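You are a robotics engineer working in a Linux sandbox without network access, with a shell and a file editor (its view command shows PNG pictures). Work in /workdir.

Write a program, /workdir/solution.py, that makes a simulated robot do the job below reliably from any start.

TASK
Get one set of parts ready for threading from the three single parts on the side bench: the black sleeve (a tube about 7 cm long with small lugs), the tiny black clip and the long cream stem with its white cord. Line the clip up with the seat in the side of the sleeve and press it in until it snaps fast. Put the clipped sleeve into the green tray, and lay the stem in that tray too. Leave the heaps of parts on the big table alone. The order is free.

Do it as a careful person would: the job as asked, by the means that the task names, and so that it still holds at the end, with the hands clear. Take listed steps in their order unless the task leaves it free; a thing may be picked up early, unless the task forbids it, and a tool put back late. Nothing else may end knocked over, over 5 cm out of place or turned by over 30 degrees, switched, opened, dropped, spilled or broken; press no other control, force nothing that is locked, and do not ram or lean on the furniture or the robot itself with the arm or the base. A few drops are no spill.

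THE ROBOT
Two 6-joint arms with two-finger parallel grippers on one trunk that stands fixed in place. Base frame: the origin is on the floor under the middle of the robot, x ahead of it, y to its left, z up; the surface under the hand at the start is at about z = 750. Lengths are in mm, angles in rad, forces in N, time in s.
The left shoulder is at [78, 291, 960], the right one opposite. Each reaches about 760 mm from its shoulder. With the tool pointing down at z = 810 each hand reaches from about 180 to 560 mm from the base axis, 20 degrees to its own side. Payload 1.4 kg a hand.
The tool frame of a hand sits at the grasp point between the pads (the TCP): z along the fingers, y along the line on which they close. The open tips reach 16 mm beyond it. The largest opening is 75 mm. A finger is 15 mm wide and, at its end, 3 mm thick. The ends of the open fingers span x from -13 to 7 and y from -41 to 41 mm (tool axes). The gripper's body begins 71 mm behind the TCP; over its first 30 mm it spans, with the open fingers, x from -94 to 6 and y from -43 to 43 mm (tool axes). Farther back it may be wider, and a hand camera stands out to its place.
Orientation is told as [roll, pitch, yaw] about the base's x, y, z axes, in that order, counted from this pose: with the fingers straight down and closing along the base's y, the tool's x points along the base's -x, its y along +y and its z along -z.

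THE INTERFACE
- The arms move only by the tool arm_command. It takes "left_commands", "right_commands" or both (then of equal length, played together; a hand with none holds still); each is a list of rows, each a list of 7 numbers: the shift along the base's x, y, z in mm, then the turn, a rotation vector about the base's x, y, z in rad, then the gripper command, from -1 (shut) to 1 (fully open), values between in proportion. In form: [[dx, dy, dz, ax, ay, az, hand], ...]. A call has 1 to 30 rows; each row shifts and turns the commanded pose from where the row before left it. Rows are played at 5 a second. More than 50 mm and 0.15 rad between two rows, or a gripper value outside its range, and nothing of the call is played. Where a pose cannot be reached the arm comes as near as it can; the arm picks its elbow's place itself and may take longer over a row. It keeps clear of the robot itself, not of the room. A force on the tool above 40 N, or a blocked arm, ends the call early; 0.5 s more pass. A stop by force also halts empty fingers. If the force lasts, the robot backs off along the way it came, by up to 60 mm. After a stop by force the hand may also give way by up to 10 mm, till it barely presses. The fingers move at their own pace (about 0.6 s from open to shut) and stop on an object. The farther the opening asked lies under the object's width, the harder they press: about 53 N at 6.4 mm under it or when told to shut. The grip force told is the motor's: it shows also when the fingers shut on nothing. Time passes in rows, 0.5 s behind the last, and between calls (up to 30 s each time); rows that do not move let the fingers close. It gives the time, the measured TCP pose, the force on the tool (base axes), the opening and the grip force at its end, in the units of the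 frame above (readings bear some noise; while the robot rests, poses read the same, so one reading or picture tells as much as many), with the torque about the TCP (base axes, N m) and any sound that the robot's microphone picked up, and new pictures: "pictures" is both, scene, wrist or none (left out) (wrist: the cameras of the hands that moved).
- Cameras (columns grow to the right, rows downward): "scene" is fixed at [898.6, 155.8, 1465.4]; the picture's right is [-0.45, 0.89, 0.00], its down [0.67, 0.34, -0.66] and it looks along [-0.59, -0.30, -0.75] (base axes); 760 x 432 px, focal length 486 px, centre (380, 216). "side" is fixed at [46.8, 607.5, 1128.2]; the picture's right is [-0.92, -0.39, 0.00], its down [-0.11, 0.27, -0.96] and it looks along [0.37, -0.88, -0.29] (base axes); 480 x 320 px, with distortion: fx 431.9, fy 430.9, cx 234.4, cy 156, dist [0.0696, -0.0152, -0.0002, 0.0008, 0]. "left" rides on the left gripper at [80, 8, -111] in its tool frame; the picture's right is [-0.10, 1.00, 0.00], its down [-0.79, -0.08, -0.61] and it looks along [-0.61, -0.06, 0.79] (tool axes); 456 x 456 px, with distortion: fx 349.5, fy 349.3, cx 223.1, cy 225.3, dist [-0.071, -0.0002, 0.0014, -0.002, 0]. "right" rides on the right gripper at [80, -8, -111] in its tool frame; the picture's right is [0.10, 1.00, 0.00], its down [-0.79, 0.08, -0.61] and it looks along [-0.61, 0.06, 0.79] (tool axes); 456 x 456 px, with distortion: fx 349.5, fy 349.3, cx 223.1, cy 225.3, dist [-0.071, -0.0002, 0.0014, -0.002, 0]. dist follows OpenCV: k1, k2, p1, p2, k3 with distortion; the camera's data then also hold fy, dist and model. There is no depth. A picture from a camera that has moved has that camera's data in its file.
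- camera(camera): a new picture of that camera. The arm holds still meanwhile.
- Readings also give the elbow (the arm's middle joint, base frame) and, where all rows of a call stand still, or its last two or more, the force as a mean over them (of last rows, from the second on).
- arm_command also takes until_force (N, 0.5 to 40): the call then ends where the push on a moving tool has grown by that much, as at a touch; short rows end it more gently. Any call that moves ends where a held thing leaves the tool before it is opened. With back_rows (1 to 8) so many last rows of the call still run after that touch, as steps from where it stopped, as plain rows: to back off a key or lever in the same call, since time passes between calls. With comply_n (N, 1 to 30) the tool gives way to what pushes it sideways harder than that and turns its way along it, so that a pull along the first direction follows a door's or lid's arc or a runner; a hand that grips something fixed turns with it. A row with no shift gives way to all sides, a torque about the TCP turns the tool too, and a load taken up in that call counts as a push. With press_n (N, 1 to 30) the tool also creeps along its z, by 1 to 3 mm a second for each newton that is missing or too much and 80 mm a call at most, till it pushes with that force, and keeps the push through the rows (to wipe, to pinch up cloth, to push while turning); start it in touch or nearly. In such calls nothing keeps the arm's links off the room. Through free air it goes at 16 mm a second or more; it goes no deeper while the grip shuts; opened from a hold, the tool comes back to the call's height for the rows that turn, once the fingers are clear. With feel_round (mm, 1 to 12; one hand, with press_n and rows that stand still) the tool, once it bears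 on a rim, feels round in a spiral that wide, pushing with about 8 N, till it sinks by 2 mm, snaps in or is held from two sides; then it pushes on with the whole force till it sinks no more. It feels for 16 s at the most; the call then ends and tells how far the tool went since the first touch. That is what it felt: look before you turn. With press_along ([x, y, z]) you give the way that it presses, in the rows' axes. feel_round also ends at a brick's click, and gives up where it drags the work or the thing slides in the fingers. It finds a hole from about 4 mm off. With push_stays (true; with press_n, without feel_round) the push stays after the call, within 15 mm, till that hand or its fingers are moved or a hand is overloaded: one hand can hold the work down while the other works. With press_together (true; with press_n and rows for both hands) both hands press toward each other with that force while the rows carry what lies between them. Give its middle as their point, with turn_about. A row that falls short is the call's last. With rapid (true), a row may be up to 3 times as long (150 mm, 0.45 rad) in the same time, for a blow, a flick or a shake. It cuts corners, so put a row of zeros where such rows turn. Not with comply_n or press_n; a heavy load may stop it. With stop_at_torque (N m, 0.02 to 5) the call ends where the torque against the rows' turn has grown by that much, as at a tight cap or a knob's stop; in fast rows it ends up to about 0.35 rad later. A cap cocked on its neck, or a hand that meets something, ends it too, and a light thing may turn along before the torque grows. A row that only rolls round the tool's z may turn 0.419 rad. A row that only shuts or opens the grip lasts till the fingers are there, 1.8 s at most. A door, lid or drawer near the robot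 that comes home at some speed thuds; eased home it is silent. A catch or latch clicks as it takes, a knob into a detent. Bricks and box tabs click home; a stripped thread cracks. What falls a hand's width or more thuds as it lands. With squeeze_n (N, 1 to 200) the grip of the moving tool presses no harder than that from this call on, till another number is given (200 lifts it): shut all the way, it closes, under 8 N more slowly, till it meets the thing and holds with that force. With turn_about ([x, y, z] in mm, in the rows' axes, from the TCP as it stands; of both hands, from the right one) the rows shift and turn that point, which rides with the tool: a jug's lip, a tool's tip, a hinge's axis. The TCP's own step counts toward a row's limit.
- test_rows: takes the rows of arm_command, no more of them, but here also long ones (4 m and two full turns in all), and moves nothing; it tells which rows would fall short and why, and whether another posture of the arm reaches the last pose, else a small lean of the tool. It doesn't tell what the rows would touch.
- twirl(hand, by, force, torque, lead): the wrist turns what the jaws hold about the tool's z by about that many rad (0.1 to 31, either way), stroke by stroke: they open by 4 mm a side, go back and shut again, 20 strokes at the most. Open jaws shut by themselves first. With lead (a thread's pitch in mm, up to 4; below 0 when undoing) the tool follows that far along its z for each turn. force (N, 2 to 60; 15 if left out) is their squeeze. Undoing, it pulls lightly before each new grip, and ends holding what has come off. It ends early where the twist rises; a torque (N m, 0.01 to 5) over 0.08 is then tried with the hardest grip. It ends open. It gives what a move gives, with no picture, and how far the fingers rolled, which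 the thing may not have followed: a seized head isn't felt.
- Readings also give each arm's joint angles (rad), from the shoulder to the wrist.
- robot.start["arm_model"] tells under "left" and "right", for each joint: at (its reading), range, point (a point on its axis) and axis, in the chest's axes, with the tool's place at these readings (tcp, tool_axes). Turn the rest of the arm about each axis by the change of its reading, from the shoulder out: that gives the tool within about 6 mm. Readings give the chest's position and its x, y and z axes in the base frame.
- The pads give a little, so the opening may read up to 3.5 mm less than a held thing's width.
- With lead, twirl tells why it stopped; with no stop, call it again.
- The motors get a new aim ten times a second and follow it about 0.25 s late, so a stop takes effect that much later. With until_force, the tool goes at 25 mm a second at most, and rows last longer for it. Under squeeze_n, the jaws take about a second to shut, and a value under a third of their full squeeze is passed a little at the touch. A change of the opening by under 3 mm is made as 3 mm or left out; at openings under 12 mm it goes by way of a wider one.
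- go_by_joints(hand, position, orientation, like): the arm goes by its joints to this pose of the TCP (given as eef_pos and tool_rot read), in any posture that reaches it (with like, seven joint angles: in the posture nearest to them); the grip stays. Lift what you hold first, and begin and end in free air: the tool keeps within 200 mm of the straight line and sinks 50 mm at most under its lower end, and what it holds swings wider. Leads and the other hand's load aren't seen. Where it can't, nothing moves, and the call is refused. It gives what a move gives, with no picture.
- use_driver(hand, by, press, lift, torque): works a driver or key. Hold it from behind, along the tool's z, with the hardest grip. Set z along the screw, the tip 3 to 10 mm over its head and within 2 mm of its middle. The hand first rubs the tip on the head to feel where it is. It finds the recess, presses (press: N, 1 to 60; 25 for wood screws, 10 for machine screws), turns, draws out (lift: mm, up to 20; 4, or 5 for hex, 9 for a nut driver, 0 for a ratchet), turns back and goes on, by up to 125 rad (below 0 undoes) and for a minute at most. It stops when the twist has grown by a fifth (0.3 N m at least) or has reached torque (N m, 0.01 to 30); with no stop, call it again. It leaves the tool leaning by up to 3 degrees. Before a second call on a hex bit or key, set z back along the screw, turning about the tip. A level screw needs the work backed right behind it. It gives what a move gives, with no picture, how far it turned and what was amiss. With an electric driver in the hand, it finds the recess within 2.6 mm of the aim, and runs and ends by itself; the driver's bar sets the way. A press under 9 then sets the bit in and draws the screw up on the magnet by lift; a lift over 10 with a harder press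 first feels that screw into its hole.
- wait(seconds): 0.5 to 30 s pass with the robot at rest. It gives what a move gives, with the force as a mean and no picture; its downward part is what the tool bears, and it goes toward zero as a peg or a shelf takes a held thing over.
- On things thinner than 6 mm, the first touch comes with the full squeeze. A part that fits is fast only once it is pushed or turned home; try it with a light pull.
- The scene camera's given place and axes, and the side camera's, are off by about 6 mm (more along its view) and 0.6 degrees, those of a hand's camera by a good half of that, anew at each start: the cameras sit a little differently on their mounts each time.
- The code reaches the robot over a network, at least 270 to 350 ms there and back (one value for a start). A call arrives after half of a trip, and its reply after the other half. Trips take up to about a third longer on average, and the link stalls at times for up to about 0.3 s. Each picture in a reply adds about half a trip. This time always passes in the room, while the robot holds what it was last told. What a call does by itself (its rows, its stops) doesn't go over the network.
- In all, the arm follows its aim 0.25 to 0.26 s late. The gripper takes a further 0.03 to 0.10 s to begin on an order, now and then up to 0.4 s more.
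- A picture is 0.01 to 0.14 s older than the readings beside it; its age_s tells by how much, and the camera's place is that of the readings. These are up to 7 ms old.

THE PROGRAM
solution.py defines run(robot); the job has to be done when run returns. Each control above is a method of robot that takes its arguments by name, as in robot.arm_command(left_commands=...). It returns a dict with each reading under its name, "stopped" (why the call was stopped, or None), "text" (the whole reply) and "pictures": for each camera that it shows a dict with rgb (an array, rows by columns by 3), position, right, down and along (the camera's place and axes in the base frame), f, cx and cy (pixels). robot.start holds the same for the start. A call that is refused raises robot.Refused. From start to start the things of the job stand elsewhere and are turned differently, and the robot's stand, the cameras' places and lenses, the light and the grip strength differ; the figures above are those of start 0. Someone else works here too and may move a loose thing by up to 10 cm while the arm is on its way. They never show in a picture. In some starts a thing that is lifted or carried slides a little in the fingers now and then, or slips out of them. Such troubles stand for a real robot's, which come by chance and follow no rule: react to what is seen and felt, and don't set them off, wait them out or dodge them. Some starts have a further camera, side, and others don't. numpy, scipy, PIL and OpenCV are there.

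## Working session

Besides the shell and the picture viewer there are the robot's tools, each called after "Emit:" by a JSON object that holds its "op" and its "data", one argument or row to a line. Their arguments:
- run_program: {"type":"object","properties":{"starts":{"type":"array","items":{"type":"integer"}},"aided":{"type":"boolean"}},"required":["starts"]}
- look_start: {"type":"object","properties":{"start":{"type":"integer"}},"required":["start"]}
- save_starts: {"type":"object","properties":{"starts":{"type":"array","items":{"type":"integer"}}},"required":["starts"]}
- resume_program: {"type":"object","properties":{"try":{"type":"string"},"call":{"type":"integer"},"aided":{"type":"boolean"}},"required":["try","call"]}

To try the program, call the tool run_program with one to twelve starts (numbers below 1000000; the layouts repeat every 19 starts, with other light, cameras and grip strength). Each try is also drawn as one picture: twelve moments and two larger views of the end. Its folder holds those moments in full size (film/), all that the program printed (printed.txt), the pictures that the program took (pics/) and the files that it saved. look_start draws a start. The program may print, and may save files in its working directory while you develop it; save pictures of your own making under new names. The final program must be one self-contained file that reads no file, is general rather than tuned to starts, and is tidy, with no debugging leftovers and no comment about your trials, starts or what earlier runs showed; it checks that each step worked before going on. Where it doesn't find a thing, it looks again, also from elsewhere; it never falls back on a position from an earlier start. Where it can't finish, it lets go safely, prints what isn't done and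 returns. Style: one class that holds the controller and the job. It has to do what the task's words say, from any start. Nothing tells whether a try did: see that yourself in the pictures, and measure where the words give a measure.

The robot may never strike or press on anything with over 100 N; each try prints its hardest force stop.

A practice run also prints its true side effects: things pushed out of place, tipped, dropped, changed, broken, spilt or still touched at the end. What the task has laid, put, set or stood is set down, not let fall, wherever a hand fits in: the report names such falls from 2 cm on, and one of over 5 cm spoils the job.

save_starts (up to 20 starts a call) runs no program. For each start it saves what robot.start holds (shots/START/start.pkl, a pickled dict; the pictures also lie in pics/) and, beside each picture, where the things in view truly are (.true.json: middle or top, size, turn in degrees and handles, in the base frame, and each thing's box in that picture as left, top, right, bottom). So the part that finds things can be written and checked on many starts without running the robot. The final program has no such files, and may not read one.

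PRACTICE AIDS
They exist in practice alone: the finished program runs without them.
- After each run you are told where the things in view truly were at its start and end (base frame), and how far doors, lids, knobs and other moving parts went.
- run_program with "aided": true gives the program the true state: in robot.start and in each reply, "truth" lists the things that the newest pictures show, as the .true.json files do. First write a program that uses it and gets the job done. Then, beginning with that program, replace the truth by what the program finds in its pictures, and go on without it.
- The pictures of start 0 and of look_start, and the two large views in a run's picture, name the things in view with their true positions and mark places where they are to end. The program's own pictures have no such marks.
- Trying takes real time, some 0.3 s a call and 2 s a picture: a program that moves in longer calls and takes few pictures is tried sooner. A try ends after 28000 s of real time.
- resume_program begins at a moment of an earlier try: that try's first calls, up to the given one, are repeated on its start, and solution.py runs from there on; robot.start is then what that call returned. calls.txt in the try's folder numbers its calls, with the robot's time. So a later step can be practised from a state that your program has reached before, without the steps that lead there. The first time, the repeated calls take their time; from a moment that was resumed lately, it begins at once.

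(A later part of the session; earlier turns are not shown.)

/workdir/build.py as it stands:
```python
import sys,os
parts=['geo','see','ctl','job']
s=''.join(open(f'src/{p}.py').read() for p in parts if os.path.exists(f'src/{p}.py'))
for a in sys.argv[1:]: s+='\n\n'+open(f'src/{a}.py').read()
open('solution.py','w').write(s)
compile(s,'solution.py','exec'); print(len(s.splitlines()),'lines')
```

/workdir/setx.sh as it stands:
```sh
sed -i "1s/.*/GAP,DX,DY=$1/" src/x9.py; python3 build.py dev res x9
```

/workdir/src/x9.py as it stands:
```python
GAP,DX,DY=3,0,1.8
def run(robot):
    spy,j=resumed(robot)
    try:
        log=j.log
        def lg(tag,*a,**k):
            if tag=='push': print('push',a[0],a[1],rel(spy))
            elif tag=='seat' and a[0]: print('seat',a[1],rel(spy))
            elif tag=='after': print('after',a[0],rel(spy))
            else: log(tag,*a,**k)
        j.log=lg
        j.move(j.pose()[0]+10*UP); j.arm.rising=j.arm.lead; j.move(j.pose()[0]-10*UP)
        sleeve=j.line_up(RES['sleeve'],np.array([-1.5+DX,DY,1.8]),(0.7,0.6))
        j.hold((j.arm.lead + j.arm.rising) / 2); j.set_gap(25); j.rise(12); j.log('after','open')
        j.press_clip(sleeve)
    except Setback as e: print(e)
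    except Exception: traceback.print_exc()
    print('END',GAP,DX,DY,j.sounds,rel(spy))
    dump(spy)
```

Emit:
{"op": "resume_program", "data": {
  "try": "044_start129",
  "call": 151,
  "aided": true
}}

```text
start 129: the program ran to its end; ended at 339 s after 60 calls; force stops 0; side effects: none; picture: runs/053_start129/film.png
truly, at the start (base frame, mm): spare black sleeve middle [439.0, 100.0, 758.0], turned 50.0 degrees; green tray middle [525.0, -123.0, 776.0], turned 2.0 degrees; spare stem middle [389.0, -24.0, 754.0], turned 10.0 degrees; stem's tied cord middle [289.0, -141.0, 752.0]; loose clip middle [280.0, 120.0, 752.0], turned 180.0 degrees
truly, at the end (base frame, mm): spare black sleeve middle [433.0, 96.0, 758.0], turned 50.0 degrees; green tray middle [531.0, -122.0, 772.0], turned 2.0 degrees; spare stem middle [506.0, -110.0, 759.0], turned 91.0 degrees; loose clip middle [430.0, 90.0, 769.0], turned -117.0 degrees; white tip middle [503.0, 4.0, 757.0], turned to -1.2 degrees (shut 0.0, open 90.0); stem's tied cord middle [545.0, -198.0, 755.0]
truly, parts that move: white tip turns from 0 (shut) to 90 (open) degrees: -1.2 at the start, -1.2 to -1.2 on the way, -1.2 at the end
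seat [0.2 0.2 0.4] | true [-1.4  0.1 11. ] dy180 t1,0 S439,100
after open | true [ 0.  0. 11.] dy183 t8,0 S439,100
seat [-0.4 -0.4  0.4] | true [ 0.  0. 10.] dy183 t4,0 S439,100
push 6 [ 0.2  0.8 -1.9] | true [-0.8 -0.6 10. ] dy183 t3,0 S439,100
push 9 [-0.1  1.1 -3.6] | true [-1.4  0.1  9. ] dy183 t5,0 S439,100
push 12 [-1.2  0.2 -4.4] | true [-1.4  0.1  9. ] dy183 t5,0 S439,100
push 15 [-1.1  0.8 -5.2] | true [-2.2 -0.5  8. ] dy183 t5,0 S439,100
push 18 [-1.8 -0.  -6. ] | true [-2.2 -0.5  8. ] dy183 t5,0 S439,100
push 21 [-2.  -0.1 -7. ] | true [-2.8  0.2  8. ] dy183 t4,0 S439,100
push 24 [-3.2  0.4 -8.4] | true [-2.8  0.2  8. ] dy183 t4,0 S439,100
after press | true [-4.9  1.1 11. ] dy183 t0,0 S439,100
seat [ 0.1 -0.3  0.4] | true [-4.9  1.1 11. ] dy183 t5,0 S439,100
push 6 [ 0.3  3.4 -5.3] | true [-7.2 -0.8 11. ] dy193 t0,0 S434,96
after press | true [-6.5 -1.6 11. ] dy193 t0,0 S433,96
the clip did not snap
END 3 -2.5 0 [] | true [-6.5 -1.6 11. ] dy193 t0,0 S433,96
```

```bash
cd /workdir && sh setx.sh 3,0,1.8
```

```text
1519 lines
```

Emit:
{"op": "resume_program", "data": {
  "try": "044_start129",
  "call": 151,
  "aided": true
}}

```text
start 129: the program ran to its end; ended at 298 s after 38 calls; force stops 0; side effects: none; picture: runs/054_start129/film.png
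truly, at the start (base frame, mm): spare black sleeve middle [439.0, 100.0, 758.0], turned 50.0 degrees; green tray middle [525.0, -123.0, 776.0], turned 2.0 degrees; spare stem middle [389.0, -24.0, 754.0], turned 10.0 degrees; stem's tied cord middle [289.0, -141.0, 752.0]; loose clip middle [280.0, 120.0, 752.0], turned 180.0 degrees
truly, at the end (base frame, mm): spare black sleeve middle [439.0, 100.0, 758.0], turned 50.0 degrees; green tray middle [531.0, -122.0, 772.0], turned 2.0 degrees; spare stem middle [506.0, -110.0, 759.0], turned 91.0 degrees; loose clip middle [440.0, 101.0, 767.0], turned -129.0 degrees; white tip middle [503.0, 4.0, 757.0], turned to -1.2 degrees (shut 0.0, open 90.0); stem's tied cord middle [545.0, -198.0, 755.0]
truly, parts that move: white tip turns from 0 (shut) to 90 (open) degrees: -1.2 at the start, -1.2 to -1.2 on the way, -1.2 at the end
seat [-0.3 -0.1  0.4] | true [ 1.2 -2.9 10. ] dy180 t1,0 S439,100
after open | true [ 1.4 -0.1 10. ] dy180 t0,0 S439,100
seat [ 0.8 -0.4  0.4] | true [ 1.4 -0.1 10. ] dy180 t1,0 S439,100
push 6 [-0.5  0.6 -1.7] | true [ 1.4 -0.1 10. ] dy181 t1,0 S439,100
push 9 [-0.3  0.9 -2.2] | true [ 1.4 -0.1 10. ] dy181 t1,0 S439,100
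  [36] heard: snap
push 12 [-0.7  0.9 -3.9] | true [ 1.4 -0.1  9. ] dy181 t1,0 S439,100
after press | true [ 1.4 -0.1  9. ] dy181 t0,0 S439,100
END 3 0 1.8 ['snap'] | true [ 1.4 -0.1  9. ] dy181 t0,0 S439,100
```

```bash
cd /workdir && cat > t28.py <<'EOF'
import glob,re,sys,numpy as np
np.set_printoptions(precision=2,suppress=True)
R=[];F=[];N=[]
for d in sorted(sum((glob.glob(f'runs/{r}_start*') for r in sys.argv[1:]),[])):
    seq=[]
    for l in open(d+'/more.txt'):
        if 'in hand' in l: seq=[]; ih=l.split('|')[0].split()[-4:]
        m=re.match(r'\[(\d+)\] (\w) seat (\w+) \[([^\]]*)\] (\S+) \[([^\]]*)\] (\S+) (\S+) \| true \[([^\]]*)\]',l)
        if m: seq.append((m[3]=='True',np.array(m[4].split(),float),np.array(m[9].split(),float),float(m[8]),float(m[5])))
        if 'after open' in l:
            T=[s for s in seq if s[0]]; e,t,dr=T[-1][1:4]
            bias=np.mean([s[2][:2]-(2,0)-s[1][:2] for s in T],0)
            print(d[5:],'dir',dr,'n',len(seq),'est',e[:2],'true',t,'bias',bias,'raw',T[-1][4],ih); R.append(np.r_[bias*dr,bias]); F.append(t[:2]); N.append(len(seq)); break
print('bias tool/sleeve',np.mean(R,0),np.std(R,0),'final',np.mean(F,0),np.std(F,0),np.min(F,0),np.max(F,0),'strokes',np.mean(N))
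EOF
python3 t28.py 041 042 043 044
```

```text
041_start10 dir 1.0 n 5 est [0.2 0.1] true [ 2.2  0.4 11. ] bias [0.  0.3] raw 1.3 ['-7.10', '4.10', '0.39', '6.2']
041_start100 dir 1.0 n 3 est [ 0.1 -0.4] true [ 2.2 -0.  10. ] bias [0.1 0.4] raw -0.16 ['-4.80', '6.40', '2.20', '6.2']
041_start101 dir -1.0 n 4 est [-0.2  0.4] true [ 1.   0.1 10. ] bias [-0.8 -0.3] raw 0.87 ['-5.00', '6.50', '1.70', '6.2']
041_start12 dir 1.0 n 3 est [-0.5 -0.2] true [ 2.  -0.2 10. ] bias [0.5 0. ] raw 1.2 ['-4.70', '6.40', '1.81', '6.2']
041_start134 dir 1.0 n 7 est [-0.4  0.9] true [ 2.   0.1 10. ] bias [ 0.4  -0.93] raw 0.07 ['-7.10', '4.30', '2.20', '6.3']
041_start143 dir 1.0 n 4 est [0.9 0.6] true [ 2.2  0.3 10. ] bias [-0.7 -0.3] raw -0.45 ['-7.20', '4.50', '2.00', '6.1']
041_start16 dir -1.0 n 3 est [0.2 0.1] true [ 2.2  0.3 10. ] bias [0.  0.2] raw 0.8 ['-4.50', '6.60', '1.50', '6.3']
041_start17 dir 1.0 n 3 est [-0.7 -0. ] true [ 2.2  0.4 10. ] bias [0.9 0.4] raw -0.52 ['-5.40', '6.00', '1.90', '6.2']
041_start3 dir 1.0 n 3 est [-0.1 -0.6] true [ 1.4  0.4 10. ] bias [-0.5  1. ] raw 0.35 ['-5.20', '5.90', '2.40', '6.3']
041_start5 dir 1.0 n 3 est [0.  0.2] true [ 2.2 -0.  10. ] bias [ 0.2 -0.2] raw -1.09 ['-5.60', '5.50', '1.60', '6.1']
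041_start6 dir -1.0 n 3 est [ 0.1 -0.1] true [ 2.   0.3 10. ] bias [-0.1  0.4] raw 1.84 ['-6.30', '4.90', '1.40', '6.2']
041_start9 dir -1.0 n 3 est [0.4 0.1] true [ 2.2  0.  10. ] bias [-0.2 -0.1] raw 1.0 ['-5.70', '5.20', '1.19', '6.3']
042_start101 dir -1.0 n 3 est [0.3 0.1] true [ 2.   0.2 10. ] bias [-0.3  0.1] raw 0.87 ['-6.50', '4.90', '2.10', '6.2']
042_start102 dir -1.0 n 3 est [-0.6  0.2] true [ 1.4  0.2 10. ] bias [-0.  0.] raw -0.38 ['-6.90', '4.60', '1.40', '6.2']
042_start103 dir -1.0 n 4 est [ 0.4 -0.2] true [ 2.   0.4 10. ] bias [-0.4  0.6] raw -0.27 ['-5.10', '6.20', '1.69', '6.2']
042_start104 dir -1.0 n 3 est [-0.7 -0.8] true [ 2.2  0.  10. ] bias [0.9 0.8] raw 1.46 ['-3.10', '8.00', '1.57', '6.1']
042_start105 dir 1.0 n 4 est [ 0.1 -0.3] true [ 1.4 -0.2 11. ] bias [-0.7  0.1] raw 2.09 ['-5.80', '5.30', '0.69', '6.1']
042_start106 dir 1.0 n 3 est [-0.2 -0.1] true [ 2.2 -0.  10. ] bias [0.4 0.1] raw -1.46 ['-6.90', '4.70', '2.50', '6.3']
042_start107 dir 1.0 n 3 est [-0.6  0.8] true [ 2.  -0.2 10. ] bias [ 0.6 -1. ] raw 0.75 ['-6.10', '5.10', '1.51', '6.2']
042_start108 dir 1.0 n 3 est [-0.2  0.6] true [ 2.1  0.8 10. ] bias [0.3 0.2] raw 0.03 ['-5.70', '5.60', '2.79', '6.2']
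042_start109 dir 1.0 n 3 est [0.8 0.3] true [ 2.   0.4 11. ] bias [-0.8  0.1] raw 0.24 ['-5.60', '5.70', '1.10', '6.1']
042_start110 dir 1.0 n 3 est [ 0. -1.] true [ 1.4 -0.1 10. ] bias [-0.6  0.9] raw -0.38 ['-7.30', '3.90', '1.72', '6.3']
042_start5 dir 1.0 n 3 est [ 0.4 -0.5] true [ 2.2 -0.  10. ] bias [-0.2  0.5] raw -0.14 ['-5.00', '6.30', '1.19', '6.1']
042_start6 dir -1.0 n 3 est [0.5 0.2] true [ 2.   0.2 10. ] bias [-0.5  0. ] raw 1.84 ['-7.40', '3.80', '1.29', '6.2']
043_start108 dir 1.0 n 5 est [-0.  -0.7] true [ 2.  -0.2 10. ] bias [-0.05  0.7 ] raw -0.65 ['-5.70', '5.60', '2.30', '6.2']
043_start111 dir -1.0 n 3 est [-0.5  0.4] true [ 1.3  0.6 11. ] bias [-0.2  0.2] raw 1.89 ['-5.30', '5.80', '0.60', '6.3']
043_start112 dir 1.0 n 3 est [-0.1 -0.7] true [ 1.9 -0.6 10. ] bias [-0.   0.1] raw -0.67 ['-4.80', '6.70', '1.58', '6.2']
043_start113 dir -1.0 n 3 est [-0.8 -0.3] true [ 2.2 -0.6 10. ] bias [ 1.  -0.3] raw 0.93 ['-5.70', '5.60', '1.31', '6.2']
043_start114 dir 1.0 n 4 est [ 0.3 -0.4] true [ 1.4 -0.1 11. ] bias [-0.9  0.3] raw 0.08 ['-5.10', '6.20', '0.49', '6.2']
043_start115 dir 1.0 n 4 est [-0.5  0.6] true [ 2.2  0.6 10. ] bias [0.7 0. ] raw 0.02 ['-6.70', '4.50', '2.11', '6.2']
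043_start116 dir 1.0 n 3 est [ 0.  -0.7] true [ 1.9 -0.7 10. ] bias [-0.1  0. ] raw -0.98 ['-6.40', '5.10', '1.51', '6.4']
043_start117 dir 1.0 n 3 est [-0.1 -0.8] true [ 2.2 -0.2 10. ] bias [0.3 0.6] raw 0.22 ['-6.50', '4.60', '0.80', '6.1']
043_start118 dir 1.0 n 3 est [-0.   0.4] true [ 3.2  0.2 10. ] bias [ 1.2 -0.2] raw -0.59 ['-6.50', '5.10', '1.58', '6.3']
043_start119 dir 1.0 n 4 est [ 1.  -0.9] true [ 1.4  0.4 10. ] bias [-1.25  0.8 ] raw 0.45 ['-7.50', '4.00', '1.00', '6.1']
043_start120 dir -1.0 n 4 est [1.  0.7] true [ 2.1  0.8 10. ] bias [-0.7   0.05] raw 1.82 ['-6.80', '4.00', '1.70', '6.1']
043_start121 dir -1.0 n 3 est [-0.3 -0.4] true [ 1.4  0.2 10. ] bias [-0.3  0.6] raw 0.49 ['-5.30', '6.10', '1.35', '6.3']
044_start122 dir -1.0 n 4 est [ 0.6 -0.9] true [ 2.2 -0.5 10. ] bias [-0.4  0.4] raw 0.9 ['-3.80', '7.20', '2.01', '6.1']
044_start123 dir -1.0 n 5 est [-0.7 -0.4] true [ 2.2  0.  10. ] bias [0.9 0.4] raw 1.41 ['-4.30', '7.00', '1.94', '6.2']
044_start124 dir 1.0 n 3 est [-0.4 -0.9] true [ 2. -1. 10.] bias [ 0.4 -0.1] raw 1.45 ['-5.40', '5.80', '1.40', '6.2']
044_start125 dir 1.0 n 3 est [-0.5 -0.1] true [ 2.2 -0.1 10. ] bias [0.7 0. ] raw 0.25 ['-5.00', '6.00', '1.79', '6.2']
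044_start126 dir 1.0 n 6 est [-0.2 -0.1] true [ 2.  -0.3 11. ] bias [ 0.2 -0.2] raw 0.44 ['-5.90', '5.40', '1.31', '6.2']
044_start127 dir 1.0 n 3 est [0.9 0.4] true [ 2.  -0.2 10. ] bias [-0.9 -0.6] raw -0.6 ['-6.80', '4.60', '2.38', '6.2']
044_start128 dir -1.0 n 6 est [-0.7  0.4] true [ 2.  0. 10.] bias [ 0.7 -0.4] raw 1.36 ['-5.90', '5.20', '1.52', '6.2']
044_start129 dir 1.0 n 4 est [-0.1  0.6] true [ 2.8 -0.2 10. ] bias [ 0.85 -0.7 ] raw -1.78 ['-6.70', '5.10', '1.80', '6.4']
044_start130 dir -1.0 n 8 est [ 0.5 -0.4] true [ 1.3  0.6 10. ] bias [-0.7   0.58] raw 1.78 ['-6.30', '4.70', '2.09', '6.2']
044_start131 dir 1.0 n 3 est [-0.6  0.2] true [ 1.9 -0.6 10. ] bias [ 0.5 -0.8] raw -1.07 ['-5.80', '5.20', '2.00', '6.1']
044_start132 dir -1.0 n 3 est [-0.4  0.2] true [ 2.1  0.9 10. ] bias [0.5 0.7] raw 1.03 ['-5.60', '6.00', '2.01', '6.2']
044_start139 dir -1.0 n 2 est [-0.1  0.6] true [ 2.1 -0.7 10. ] bias [ 0.2 -1.3] raw 0.71 ['-6.80', '4.40', '1.41', '6.2']
bias tool/sleeve [ 0.04 -0.02  0.02  0.09] [0.59 0.51 0.59 0.5 ] final [1.97 0.04] [0.39 0.41] [ 1. -1.] [3.2 0.9] strokes 3.625
```

```bash
cd /workdir && ls && wc -l src/*.py && cat build.py && cat src/x6.py && cat src/dev.py
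```

```text
a10.py
a11.py
a12.py
a13.py
a14.py
a2.py
a3.py
a4.py
a5.py
a6.py
a8.py
a8b.py
a9.py
build.py
e1.py
e10.py
e11.py
e12.py
e13.py
e14.py
e15.py
e16.py
e17.py
e18.py
e2.py
e3.py
e4.py
e5.py
e6.py
e7.py
e8.py
e9.py
ed.py
ends.py
fit0.py
lg.py
lib0.py
look0.py
mkres.py
mkset.py
mod0.py
mont.py
old
pics
q1.py
q2.py
q3.py
q4.py
q5.py
q6.py
q7.py
q8.py
runs
set.pkl
setx.sh
shots
solution.py
src
st0.py
start0
t1.py
t10.py
t11.py
t12.py
t13.py
t14.py
t15.py
t16.py
t17.py
t18.py
t19.py
t2.py
t20.py
t21.py
t22.py
t23.py
t24.py
t25.py
t26.py
t27.py
t28.py
t3.py
t4.py
t5.py
t6.py
t7.py
t8.py
t9.py
v
  272 src/ctl.py
   50 src/dev.py
  228 src/geo.py
  552 src/job.py
   11 src/res.py
  381 src/see.py
   15 src/x1.py
   22 src/x2.py
   26 src/x3.py
   25 src/x4.py
   15 src/x5.py
    5 src/x6.py
   15 src/x7.py
   17 src/x8.py
   19 src/x9.py
 1653 total
import sys,os
parts=['geo','see','ctl','job']
s=''.join(open(f'src/{p}.py').read() for p in parts if os.path.exists(f'src/{p}.py'))
for a in sys.argv[1:]: s+='\n\n'+open(f'src/{a}.py').read()
open('solution.py','w').write(s)
compile(s,'solution.py','exec'); print(len(s.splitlines()),'lines')
def run(robot):
    spy=Spy(robot); j=Dev(spy)
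    try: j.work()
    except Exception: traceback.print_exc()
    dump(spy)
import pickle, traceback
np.set_printoptions(linewidth=200, suppress=True, precision=1)
def say(*a):
    print(*a); open('more.txt','a').write(' '.join(map(str,a))+'\n')
class Spy:
    def __init__(s, robot):
        s.r=robot; s.start=robot.start; s.Refused=robot.Refused; s.log=[]; s.n=0; s.truth={}; s.job=None; s.note(robot.start)
    def note(s,o):
        for t in o.get('truth',[]):
            n=t['name'].split()[-1]; old=s.truth.get(n); s.truth[n]=t
            if old and n in('tray','sleeve','clip','stem') and s.job and s.job.arm.grip>-1 and np.linalg.norm(np.subtract(t['centre'],old['centre']))>12: say(f'  [{s.n}] MOVED',n,old['centre'],t['centre'])
    def __getattr__(s,k):
        f=getattr(s.r,k)
        def g(**kw):
            o=f(**kw); s.n+=1; s.note(o)
            s.log.append((k,kw,{a:b for a,b in o.items() if a not in('arm_model','pictures')}))
            for l in o['text'].split('\n'):
                if k!='camera' and l and not l.startswith(('left_','right_','chest','clock','left joints','right joints')): say(f'  [{s.n}]',l[:200])
            return o
        return g
def tr(spy,*names):
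    return ' '.join(f"{n}:{np.array(t['centre']).astype(int)} y{t.get('yaw',0):.0f} t{t.get('tilt',0)}" for n in names for t in [spy.truth.get(n)] if t)
def drawfit(view,parts,s=3):
    a,b,bl,n=outline(view,parts,2.5); C=np.vstack(parts); P=project(view,C[a]*(1-bl)+C[b]*bl)
    c=project(view,C).mean(0); w=int(max(45,abs(project(view,C)-c).max()+15)); x0,y0=int(max(c[0]-w,0)),int(max(c[1]-w,0))
    im=(255*(view.rgb/255)**0.6).astype(np.uint8)[y0:y0+2*w,x0:x0+2*w,::-1]
    if not im.size: return np.zeros((10,10,3),np.uint8)
    s=400/(2*w); im=cv2.resize(im,None,fx=s,fy=s,interpolation=cv2.INTER_CUBIC)
    for p in P: cv2.circle(im,tuple(((p-(x0,y0)+0.5)*s-0.5).round().astype(int).tolist()),1,(0,255,0),-1)
    return im
class Dev(Job):
    def let_go(s):
        import sys; open('more.txt','a').write(f'[{s.robot.n}] SETBACK {sys.exc_info()[1]}\n'); print(f'   at [{s.robot.n}]'); super().let_go()
    def __init__(s,spy):
        super().__init__(spy); spy.job=s
    def log(s,tag,*a,pose=None,score=None,view=None):
        spy=s.robot; out=[f'[{spy.n}]',s.arm.name[0],tag]+[np.array2string(np.array(x),precision=2 if tag in('hand',) else 1).replace('\n','') if isinstance(x,(np.ndarray,list)) else (f'{x:.2f}' if isinstance(x,float) else str(x)) for x in a]
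        if pose is not None:
            out+=[str(pose[:3]),str(np.degrees(pose[3:])),f'{score:.2f}']
            if view is not None: cv2.imwrite(f'fit_{spy.n:03d}_{tag}.jpg',drawfit(view,placed(SLEEVE if a[0]=='sleeve' else CLIP,pose)))
        if tag in('seat','shut','in hand','press','after'): out.append(rel(spy))
        open('more.txt','a').write(' '.join(out)+'\n')
        if tag in s.shown: print(*out)
    shown=()
def dump(spy): pickle.dump(spy.log,open('log.pkl','wb'))
def rel(spy):
    c,s=spy.truth.get('clip'),spy.truth.get('sleeve')
    if not c or not s: return ''
    d=(np.array(c['centre'])-s['centre'])@turn(np.radians(s['yaw'])*UP)
    return f"| true {d} dy{(c['yaw']-s['yaw']+90)%360-90:.0f} t{c['tilt']},{s['tilt']} S{s['centre'][0]:.0f},{s['centre'][1]:.0f}"
```

```bash
cd /workdir && cat src/geo.py && cat src/ctl.py
```

```text
"""Snap the clip into the sleeve, then lay the sleeve and the stem in the green tray.

Lengths are in mm, angles in rad. The pose of a thing is [x, y, z, roll, pitch, yaw] in the base
frame; its shape is a list of convex parts, each given by its corner points.
"""
import collections
import contextlib
import itertools
import re
from types import SimpleNamespace

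import cv2
import numpy as np
from scipy.ndimage import map_coordinates
from scipy.optimize import least_squares
from scipy.spatial.transform import Rotation

TABLE = 750.0
UP = np.array([0.0, 0.0, 1.0])
FINGERS_DOWN = np.diag([-1.0, 1.0, -1.0])
HANDS = ("left", "right")
JOINTS = [0, 1, 3, 4, 5, 6]                      # the readings that belong to real joints
STIFFNESS = np.array([80e3, 80e3, 80e3, 10e3, 10e3, 10e3])    # N mm / rad
FULL_GAP = 75.0
CRUISE = 835.0                                   # fingertip height that clears the tray
PARK_HEIGHT = 940.0
TIP = np.array([1.4, 0.0, 16.0])                 # middle of the fingers' ends, tool frame
WRIST = np.array([-44.0, 0.0, -240.0])           # end of the forearm, tool frame
MOTOR = np.array([-115.0, 0.0, -235.0])          # the wrist's motor, tool frame
BODY = np.array([-44.0, 0.0, -125.0])            # middle of the gripper's body, tool frame
CAMERA = np.array([80.0, 0.0, -111.0])
TRUNK_FRONT, TRUNK_TOP = 190.0, 885.0


# ---------------------------------------------------------------- geometry

def turn(vector):
    return Rotation.from_rotvec(vector).as_matrix()


def turn_between(start, end):
    return Rotation.from_matrix(end @ start.T).as_rotvec()


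def heading(yaw):
    return np.array([np.cos(yaw), np.sin(yaw), 0.0])


def wrap(angle, period=2 * np.pi):
    return (angle + period / 2) % period - period / 2


def attitude(yaw, lean=(0, 0, 0)):
    """Tool axes: fingers down, turned by yaw, then leaned by a rotation vector."""
    return turn(lean) @ turn(yaw * UP) @ FINGERS_DOWN


def yaw_and_lean(axes):
    """The inverse of attitude."""
    axis = np.cross(UP, -axes[:, 2])
    lean = axis / np.sinc(np.arccos(np.clip(-axes[2, 2], -1, 1)) / np.pi)
    level = turn(-lean) @ axes
    return np.arctan2(-level[1, 0], -level[0, 0]), lean


def led(pose, lead):
    """A (position, axes) pair moved on by a shift and a turn."""
    return pose[0] + lead[:3], turn(lead[3:]) @ pose[1]


def axes_of(pose):
    return Rotation.from_euler("xyz", pose[3:]).as_matrix()


def placed(parts, pose):
    axes = axes_of(pose)
    return [part @ axes.T + pose[:3] for part in parts]


def local(points, pose):
    return (points - pose[:3]) @ axes_of(pose)


def raised(pose, height):
    return pose + (0, 0, height, 0, 0, 0)


def carried(pose, old, new):
    """The pose that lies to a level thing at new as this one lies to it at old."""
    x, y, _ = new[:3] + axes_of(new) @ local(pose[:3], old)
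    return np.r_[x, y, pose[2:5], pose[5] + new[5] - old[5]]


def box(xs, ys, zs):
    return np.array(list(itertools.product(xs, ys, zs)), float)


def tube(*rings):
    """A body round the x axis, from its (x, radius) rings."""
    a = np.linspace(0, 2 * np.pi, 36, endpoint=False)
    return np.vstack([np.c_[np.full(len(a), x), r * np.cos(a), r * np.sin(a)] for x, r in rings])


def rod(start, end, radius):
    directions = np.array([d / np.linalg.norm(d) for d in box(*[(-1, 0, 1)] * 3) if d.any()])
    return np.vstack([start + radius * directions, end + radius * directions])


def rounded_plate(half_x, half_y, radius, z):
    a = np.linspace(0, np.pi / 2, 5)
    corner = np.c_[half_x - radius + radius * np.cos(a), half_y - radius + radius * np.sin(a)]
    ring = np.vstack([corner * signs for signs in itertools.product((1, -1), repeat=2)])
    return np.c_[ring, np.full(len(ring), z)]


def fingertips(gap):
    """The last 20 mm of both fingers, tool frame."""
    return [np.vstack([box((6.6, -3.85), (s * gap / 2, s * (gap / 2 + 2.8)), (16,)),
                       box((6.6, -24.9), (s * gap / 2, s * (gap / 2 + 6.3)), (-4,))]) for s in (-1, 1)]


def finger_roots(gap):
    """The rest of both fingers and the gripper's body, tool frame."""
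    roots = [np.vstack([box((6.6, -25), (s * gap / 2, s * (gap / 2 + 6.3)), (-4,)),
                        box((6.6, -80), (s * gap / 2, s * (gap / 2 + 34)), (-60,))]) for s in (-1, 1)]
    return roots + [box((10, -94), (-75, 75), (-56, -75))]


def box_distance(points, pose, half):
    """How far points lie outside a level rectangle, seen from above; inside counts negative."""
    beyond = abs(local(points, pose)[..., :2]) - half
    return np.linalg.norm(np.maximum(beyond, 0), axis=-1) + np.minimum(beyond.max(-1), 0)


# ---------------------------------------------------------------- the things

SLEEVE = ([tube((-34, 8.4), (-6.65, 8.4)), tube((-6.65, 7.5), (15.2, 7.5)), tube((15.2, 7.5), (34, 7.7))]
          + [tube((x - 0.8, 8.8), (x + 0.8, 8.8)) for x in (10.6, 15.2)]
          + [box((x - 0.8, x + 0.8), (-11.1, 11.1), (-2.2, 2.2)) for x in (-8.4, 10.6, 15.2)]
          + [box((-4, 8.1), (-4.2, 4.2), (0, 8.1))])
SLEEVE_RADIUS = 8.4
SEAT = np.array([2.0, 0.0, 6.8])                 # where the loose clip's foot rests on the sleeve
CLIP = [box((-6, 6), (-4, 4), (-2.5, 2.5))]
CLIP_HEIGHT = 5.0
CLIP_FOOT = 2.0                                  # how far the held clip stands out of the fingers
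PRESS_GAP = 3.0                                  # fingertips this far apart bear on both sides of the clip
BLUR_DEPTH = 2.0                                 # blur shrinks a dark figure, so it seems this much lower
TRAY_HALF = np.array([170.0, 100.0])
TRAY_HEIGHT = 45.0
TRAY_FLOOR = 2.5
TRAY = [np.vstack([rounded_plate(174.7, 104.7, 19, z) for z in (42, TRAY_HEIGHT)]),
        np.vstack([rounded_plate(170, 100, 16, 42), rounded_plate(166.5, 96.5, 14.5, 0)])]
STEM_RADIUS = 3.5
SHAFT_LENGTH = 202.0                             # the stem's cream part
STEM_LENGTH = 225.0                              # from the head's end to the end of the white tip
CORD_FREE = 1045.0                               # height of the stem's head at which the cord clears the tray
EASY_REACH = 600.0                               # how far from a shoulder the tray is still easy to fill
RANGES = {"clip": 600, "sleeve": 690, "stem": 780, "tray": 780}    # how far from a shoulder to look
CRAMPED = 800.0                                  # cost from which on a pose is shunned
UNSEEN = 0.1                                     # chance that ground out of the picture is taken

# A grip is [x, y, z, lean, yaw] in the axes of the thing; grips and resting places carry a cost.
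LEANS = (0.0, 0.17, -0.17, 0.35, -0.35, 0.5, -0.5)
FLIPS = (0.0, np.pi)
TRAY_GRIPS = ([(1.5 * abs(x) + 400 * abs(lean), np.array([x, side * 98.5, 24, lean, flip]))
               for x in range(-140, 141, 20) for side in (-1, 1) for lean in LEANS for flip in FLIPS]
              + [(150 + 1.5 * abs(y), np.array([side * 168.5, y, 24, 0, np.pi / 2 + flip]))
                 for y in (-30, 0, 30) for side in (-1, 1) for flip in FLIPS])
STEM_GRIPS = [(0.2 * abs(x - 80) + 300 * abs(lean), np.array([x, 0, -3, lean, flip]))
              for x in range(50, 171, 15) for lean in LEANS for flip in FLIPS]
SLEEVE_GRIPS = [(500 * abs(lean), np.array([-23 - 3.4 * np.cos(flip), 0, -6, lean, flip]))
                for lean in LEANS for flip in FLIPS]


def in_hand(pose, grip):
    """The hand's pose for a grip on a thing."""
    axes = axes_of(pose)
    return pose[:3] + axes @ grip[:3], axes @ turn(grip[4] * UP) @ attitude(0, (0, -grip[3], 0))


def clears_trunk(tip, axes):
    x, _, z = ((np.vstack([CAMERA, box((6, -94), (-50, 50), (-71,))]) - TIP) @ axes.T + tip).T
    return ((x > TRUNK_FRONT) | (z > TRUNK_TOP)).all()


def clears_tray(tip, axes, tray):
    """Whether the hand in this pose stays off the tray's walls, with its fingers a little open."""
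    for part in fingertips(30) + finger_roots(30):
        corners = (part - TIP) @ axes.T + tip
        points = np.linspace(corners[:, None], corners[None], 9).reshape(-1, 3)
        distance = box_distance(points[points[:, 2] < TABLE + TRAY_HEIGHT + 8], tray, TRAY_HALF)
        if not ((distance > 10).all() or (distance < -18).all()):
            return False
    return True


def in_tray(tray, x, y, z, roll, yaw):
    return np.r_[tray[:3] + axes_of(tray) @ (x, y, z + TRAY_FLOOR), roll, 0, tray[5] + yaw]


def stem_rests(tray):
    """Poses for the stem along the tray, with room for the cord in front of its head."""
    return [(0.3 * abs(y) + 300 * abs(roll), in_tray(tray, -92 * np.cos(flip), y, STEM_RADIUS, roll, flip))
            for y in (-55, -30, 30, 55) for flip in FLIPS for roll in LEANS]


def sleeve_rests(tray):
    """Poses for the sleeve on the tray's floor."""
    rests = [(300 * abs(roll), in_tray(tray, x, y, SLEEVE_RADIUS, roll, yaw))
             for x in range(-130, 131, 26) for y in range(-60, 61, 20)
             for yaw in np.arange(8) * np.pi / 4 for roll in LEANS]
    return [(cost, rest) for cost, rest in rests
            if box_distance(stretch(rest, -36, 36), tray, TRAY_HALF).max() < -35]


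def stretch(pose, start, end):
    """Points along the x axis of a thing."""
    return pose[:3] + np.outer(np.linspace(start, end, 15), heading(pose[5]))


def stem_pose(ends):
    """The stem's pose: at the end of its head, with x along the shaft."""
    dx, dy, _ = ends[1] - ends[0]
    return np.r_[ends[0, :2], TABLE + STEM_RADIUS, 0, 0, np.arctan2(dy, dx)]


def end_for_end(stem):
    return stem + np.r_[SHAFT_LENGTH * heading(stem[5]), 0, 0, np.pi]


# ---------------------------------------------------------------- the robot and its job

Plan = collections.namedtuple("Plan", "cost grip rest")
Sighting = collections.namedtuple("Sighting", "name outlook x y")


class Setback(Exception):
    """A step did not work out; the job lets go, looks again and tries anew."""


class OutOfReach(Setback):
    """The arm fell short; its next plan leaves more reach to spare."""


class Job:
    """Drives the two arms, one at a time, through the job.

    Places are those of the point between the fingertips; axes are the tool's true axes.
    """

    def __init__(self, robot):
        self.robot = robot
        self.state = robot.start
        self.sounds = []
        self.arms = [self.describe_arm(name, robot.start["arm_model"][name]) for name in HANDS]
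        for self.arm in self.arms:
            self.arm.aim = self.read_pose()
        self.view = None
        self.scene_drop = 0.0
        self.sightings = {}
        self.mistakes = set()
        self.tray = None
        self.tray_home = None
        self.stowed = set()
        self.stem_in_tray = None
        self.clip_was_seated = False

    # ------------------------------------------------------------ readings and kinematics

    def describe_arm(self, name, model):
        chest = np.array(self.state["chest position"], float)
        chest_axes = np.array(self.state["chest axes"], float)
        hinges = np.array(model["axis"], float)[JOINTS] @ chest_axes
        u, _, vt = np.linalg.svd((np.array(model["tool_axes"], float) @ chest_axes).T)
        return SimpleNamespace(
            name=name, zero=np.array(model["at"])[JOINTS], limits=np.array(model["range"])[JOINTS],
            pivots=np.array(model["point"])[JOINTS] @ chest_axes + chest,
            hinges=hinges / np.linalg.norm(hinges, axis=1)[:, None],
            tcp=np.array(model["tcp"]) @ chest_axes + chest, tool=u @ vt,
            grip=1.0, caution=0.0, lead=np.zeros(6), rising=np.zeros(6),
            tilt=np.zeros(3), fingers=np.zeros(3), mount=None, measured_at=None, taken_at=None)

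    @contextlib.contextmanager
    def using(self, arm):
        """Work with this arm for a while, then go on with the present one."""
        present, self.arm = self.arm, arm
        yield
        self.arm = present

    def reading(self, name):
        return np.array(self.state[f"{self.arm.name}_{name}"], float)

    def read_pose(self):
        return self.reading("eef_pos"), axes_of(np.r_[0, 0, 0, self.reading("tool_rot")]) @ FINGERS_DOWN

    def bearing(self, point):
        x, y, _ = point - self.arm.pivots[0]
        return np.arctan2(y, x)

    def tilt_at(self, point):
        """The turn from the tool's axes as read to its true axes; it goes round with the shoulder."""
        return turn(turn(self.bearing(point) * UP) @ self.arm.tilt)

    def pose(self):
        tcp, axes = self.read_pose()
        axes = self.tilt_at(tcp) @ axes
        return tcp + axes @ (TIP + self.arm.fingers), axes

    def as_read(self, tip, axes):
        tcp = tip - axes @ (TIP + self.arm.fingers)
        return tcp, self.tilt_at(tcp).T @ axes

    def kinematics(self, angles):
        """The TCP, the tool's axes and the Jacobian at these joint angles."""
        arm, rotation, shift, joints = self.arm, np.eye(3), np.zeros(3), []
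        for pivot, hinge, own in zip(arm.pivots, arm.hinges, turn(arm.hinges * (angles - arm.zero)[:, None])):
            joints.append((rotation @ pivot + shift, rotation @ hinge))
            shift = shift + rotation @ (pivot - own @ pivot)
            rotation = rotation @ own
        tcp = rotation @ arm.tcp + shift
        pivots, hinges = np.transpose(joints, (1, 0, 2))
        return tcp, rotation @ arm.tool, np.c_[np.cross(hinges, tcp - pivots), hinges].T

    def reaches(self, tip, axes, spare=10):
        """Whether the arm can take this pose, with some reach and joint travel to spare."""
        arm = self.arm
        tcp, axes = self.as_read(tip + (spare + arm.caution) * heading(self.bearing(tip)), axes)
        swing, roll = self.bearing(tcp), wrap(yaw_and_lean(axes)[0] - self.bearing(tcp))
        angles = np.r_[swing * arm.hinges[0, 2], 0.6, 1.5, 1.0, np.pi / 2, roll * arm.hinges[5, 2]]
        for _ in range(25):
            at, now, jacobian = self.kinematics(angles)
            step = np.linalg.lstsq(jacobian, np.r_[tcp - at, turn_between(now, axes)], rcond=1e-7)[0]
            if abs(step).max() < 1e-3:
                return bool((angles > arm.limits[:, 0] + 0.05).all() and (angles < arm.limits[:, 1] - 0.05).all())
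            angles += step * min(1, 0.4 / abs(step).max())
        return False

    def leaned(self, pose, grip):
        """The hand's pose for holding a thing in the air: leaned outward about it, or lower, as reach demands."""
        tip, axes = in_hand(pose, grip)
        for drop, angle in itertools.product((0, 40, 80, 120), np.arange(0, 1.25, 0.1)):
            lean = turn(angle * heading(self.bearing(tip) - np.pi / 2))
            hand = pose[:3] + lean @ (tip - pose[:3]) - drop * UP, lean @ axes
            if hand[0][2] > min(tip[2], CRUISE) - 1 and self.reaches(*hand, 25):
                return hand
        raise OutOfReach("the arm cannot lift so high")

    # ------------------------------------------------------------ motion

    def play(self, path, **options):
        """Lead the commanded pose through the (TCP, axes) of path, one row for each."""
        arm, rows = self.arm, []
        for tcp, axes in path:
            shift, spin = np.round(tcp - arm.aim[0], 1), np.round(turn_between(arm.aim[1], axes), 3)
            arm.aim = arm.aim[0] + shift, turn(spin) @ arm.aim[1]
            rows.append(np.r_[shift, spin, arm.grip].tolist())
        for first in range(0, len(rows), 30):
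            self.state = self.robot.arm_command(**{f"{arm.name}_commands": rows[first:first + 30]}, **options)
            self.sounds += re.findall(r"heard: (.*)", self.state["text"])
            if self.state["stopped"] or "out of reach" in self.state["text"]:
                arm.aim = self.read_pose()
                if self.state["stopped"]:
                    raise Setback(self.state["stopped"])
                raise OutOfReach(f"the {arm.name} arm fell short")

    def lead(self):
        """How far the command is ahead of the tool: a shift and a turn."""
        (tcp, axes), aim = self.read_pose(), self.arm.aim
        return np.r_[aim[0] - tcp, turn_between(axes, aim[1])]

    def aim_for(self, tip, axes, lead):
        return led(self.as_read(tip, axes), lead)

    def line(self, start, end, step):
        """Even rows from one commanded pose to another, turning the way that the wrist can."""
        ends = []
        for tcp, axes in (start, end):
            yaw, lean = yaw_and_lean(axes)
            ends.append(np.r_[tcp, self.bearing(tcp) + wrap(yaw - self.bearing(tcp)), lean])
        change = ends[1] - ends[0]
        count = int(max(np.linalg.norm(change[:3]) / step, (abs(change[3]) + np.linalg.norm(change[4:])) / 0.12)) + 1
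        return [(p[:3], attitude(p[3], p[4:])) for p in np.linspace(*ends, count + 1)[1:]]

    def move(self, tip, axes=None, step=25, free=True, tolerance=None):
        """Go straight to a pose; with a tolerance, correct till the fingertips are that near."""
        axes = self.pose()[1] if axes is None else axes
        for _ in range(4):
            self.play(self.line(self.arm.aim, self.aim_for(tip, axes, self.arm.lead), step))
            if free:
                self.arm.lead = self.lead()
            if tolerance is None or np.linalg.norm(self.pose()[0] - tip) < tolerance:
                break

    def travel(self, tip, axes, height=CRUISE, tolerance=6):
        """Go to a pose by way of a safe height."""
        here = self.pose()[0]
        height = max(height, min(here[2], tip[2]))
        if here[2] < height - 8:
            self.move(np.r_[here[:2], height])
        if tip[2] < height - 8:
            self.move(np.r_[tip[:2], height], axes, step=35)
        self.move(tip, axes, step=35, tolerance=tolerance)

    def hold(self, lead):
        """Bring the command to this lead over the tool, which friction keeps where it is."""
        self.play(self.line(self.arm.aim, led(self.read_pose(), lead), 12))

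    def rise(self, height):
        """Lift straight off: all joints are first brought to the verge of moving."""
        tcp, axes = led(self.read_pose(), self.arm.rising)
        self.play(self.line(self.arm.aim, (tcp, axes), 25) + self.line((tcp, axes), (tcp + height * UP, axes), 8))
        self.arm.lead = self.arm.rising = self.lead()

    def stroke(self, shift, axes):
        """Rise and come straight down again, to end shifted by this much and turned to these axes.

        Small moves stick in the joints; strokes that all run alike end where they are aimed.
        """
        end = self.arm.aim[0] + shift
        askew = turn_between(self.pose()[1], axes)
        turned = turn(askew * (abs(askew) > (0.015, 0.015, 0.03))) @ self.arm.aim[1]
        self.rise(15)
        aside = (end + 25 * UP + 8 * heading(self.bearing(end) + np.pi / 2), turned)
        self.play(self.line(self.arm.aim, aside, 25) + [aside]
                  + [(end + height * UP, turned) for height in (25, 25, 19, 14, 10, 7, 4.5, 2.5, 1, 0)])

    def touch_down(self, floor):
        """Lower the hand till it, or what it holds, meets a floor at about this fingertip height."""
        tip, axes = self.pose()
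        for depth in range(6, 40, 6):
            self.move(np.r_[tip[:2], floor - depth], axes, step=4, free=False)
            if self.pose()[0][2] > floor - depth + 4:
                return self.hold(self.arm.lead)
        raise Setback("the hand felt no floor")

    def set_gap(self, gap):
        grip = round(min(2 * gap / FULL_GAP - 1, 1), 3)
        if grip != self.arm.grip:
            self.arm.grip = grip
            self.play([self.arm.aim] * 4)

    def park(self):
        """Put the arm beside the work, where it hides nothing."""
        tip = np.r_[self.arm.pivots[0][:2], PARK_HEIGHT] + (150, 0, 0)
        if np.linalg.norm(self.pose()[0] - tip) > 40:
            self.travel(tip, attitude(0), tolerance=None)

    # ------------------------------------------------------------ looking

    def hand_parts(self):
        (tip, axes), gap = self.pose(), self.reading("finger_gap")
        return [(part - TIP) @ axes.T + tip for part in fingertips(gap) + finger_roots(gap)]

    def look(self):
        """A picture from the hand's camera, placed rigidly on the hand and with the fingers marked as hiding."""
        arm, (tcp, axes) = self.arm, self.read_pose()
        view = make_view(self.robot.camera(camera=arm.name)["pictures"][arm.name])
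        arm.mount = arm.mount or ((view.eye - tcp) @ axes, axes.T @ view.axes)
        axes = self.tilt_at(tcp) @ axes
        view.eye, view.axes, view.hidden = tcp + axes @ arm.mount[0], axes @ arm.mount[1], self.hand_parts()
        return view

    def overview(self):
        """A picture from the scene camera, with both arms marked as hiding."""
        view = make_view(self.robot.camera(camera="scene")["pictures"]["scene"])
        view.eye -= self.scene_drop * UP
        for arm in self.arms:
            with self.using(arm):
                (tip, axes), elbow = self.pose(), self.reading("elbow")
                wrist, motor, body, camera = (np.array([WRIST, MOTOR, BODY, CAMERA]) - TIP) @ axes.T + tip
                view.hidden += self.hand_parts() + [
                    rod(arm.pivots[1], elbow, 60), rod(elbow, wrist, 60), rod(wrist, motor, 65),
                    rod(wrist, body, 70), rod(body, camera, 30)]
        return view

    def fit_fingers(self, view):
        """How far the fingertips are off their supposed place in the picture just taken, and how sure that is."""
        (tip, axes), shape = self.pose(), fingertips(self.reading("finger_gap"))
        bare = SimpleNamespace(**{**vars(view), "hidden": []})
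        return fit_outline(bare, view.warm, lambda offset: [(part - TIP + offset) @ axes.T + tip for part in shape],
                           np.zeros(3), (3, 3, 3), 16, keep=near_tips)

    def measure_hand(self):
        """Over bare wood, with open fingers: find the hand's true tilt and its fingertips in the picture."""
        (tip, axes), views, fits = self.pose(), [], []
        for way in (None, axes[:, 1], axes[:, 0]):
            if way is not None:
                self.move(tip - way * np.copysign(40, way @ heading(self.bearing(tip))), axes)
            views.append(self.look())
            fits.append(self.fit_fingers(views[-1]))
        tilts = [tilt for pair in itertools.combinations(views, 2) if (tilt := fit_tilt(*pair)) is not None]
        offset, share = max(fits, key=lambda fit: fit[1])
        if tilts:
            self.arm.tilt = self.arm.tilt + turn(-self.bearing(tip) * UP) @ np.mean(tilts, 0)
        if share > 0.7:
            self.arm.fingers = self.arm.fingers + offset
        if tilts and share > 0.7:
            self.arm.measured_at = tip
        self.log("hand", np.degrees(tilts), np.degrees(self.arm.tilt), offset, share if share > 0.7 else 0.0)
        self.move(tip, axes)
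```

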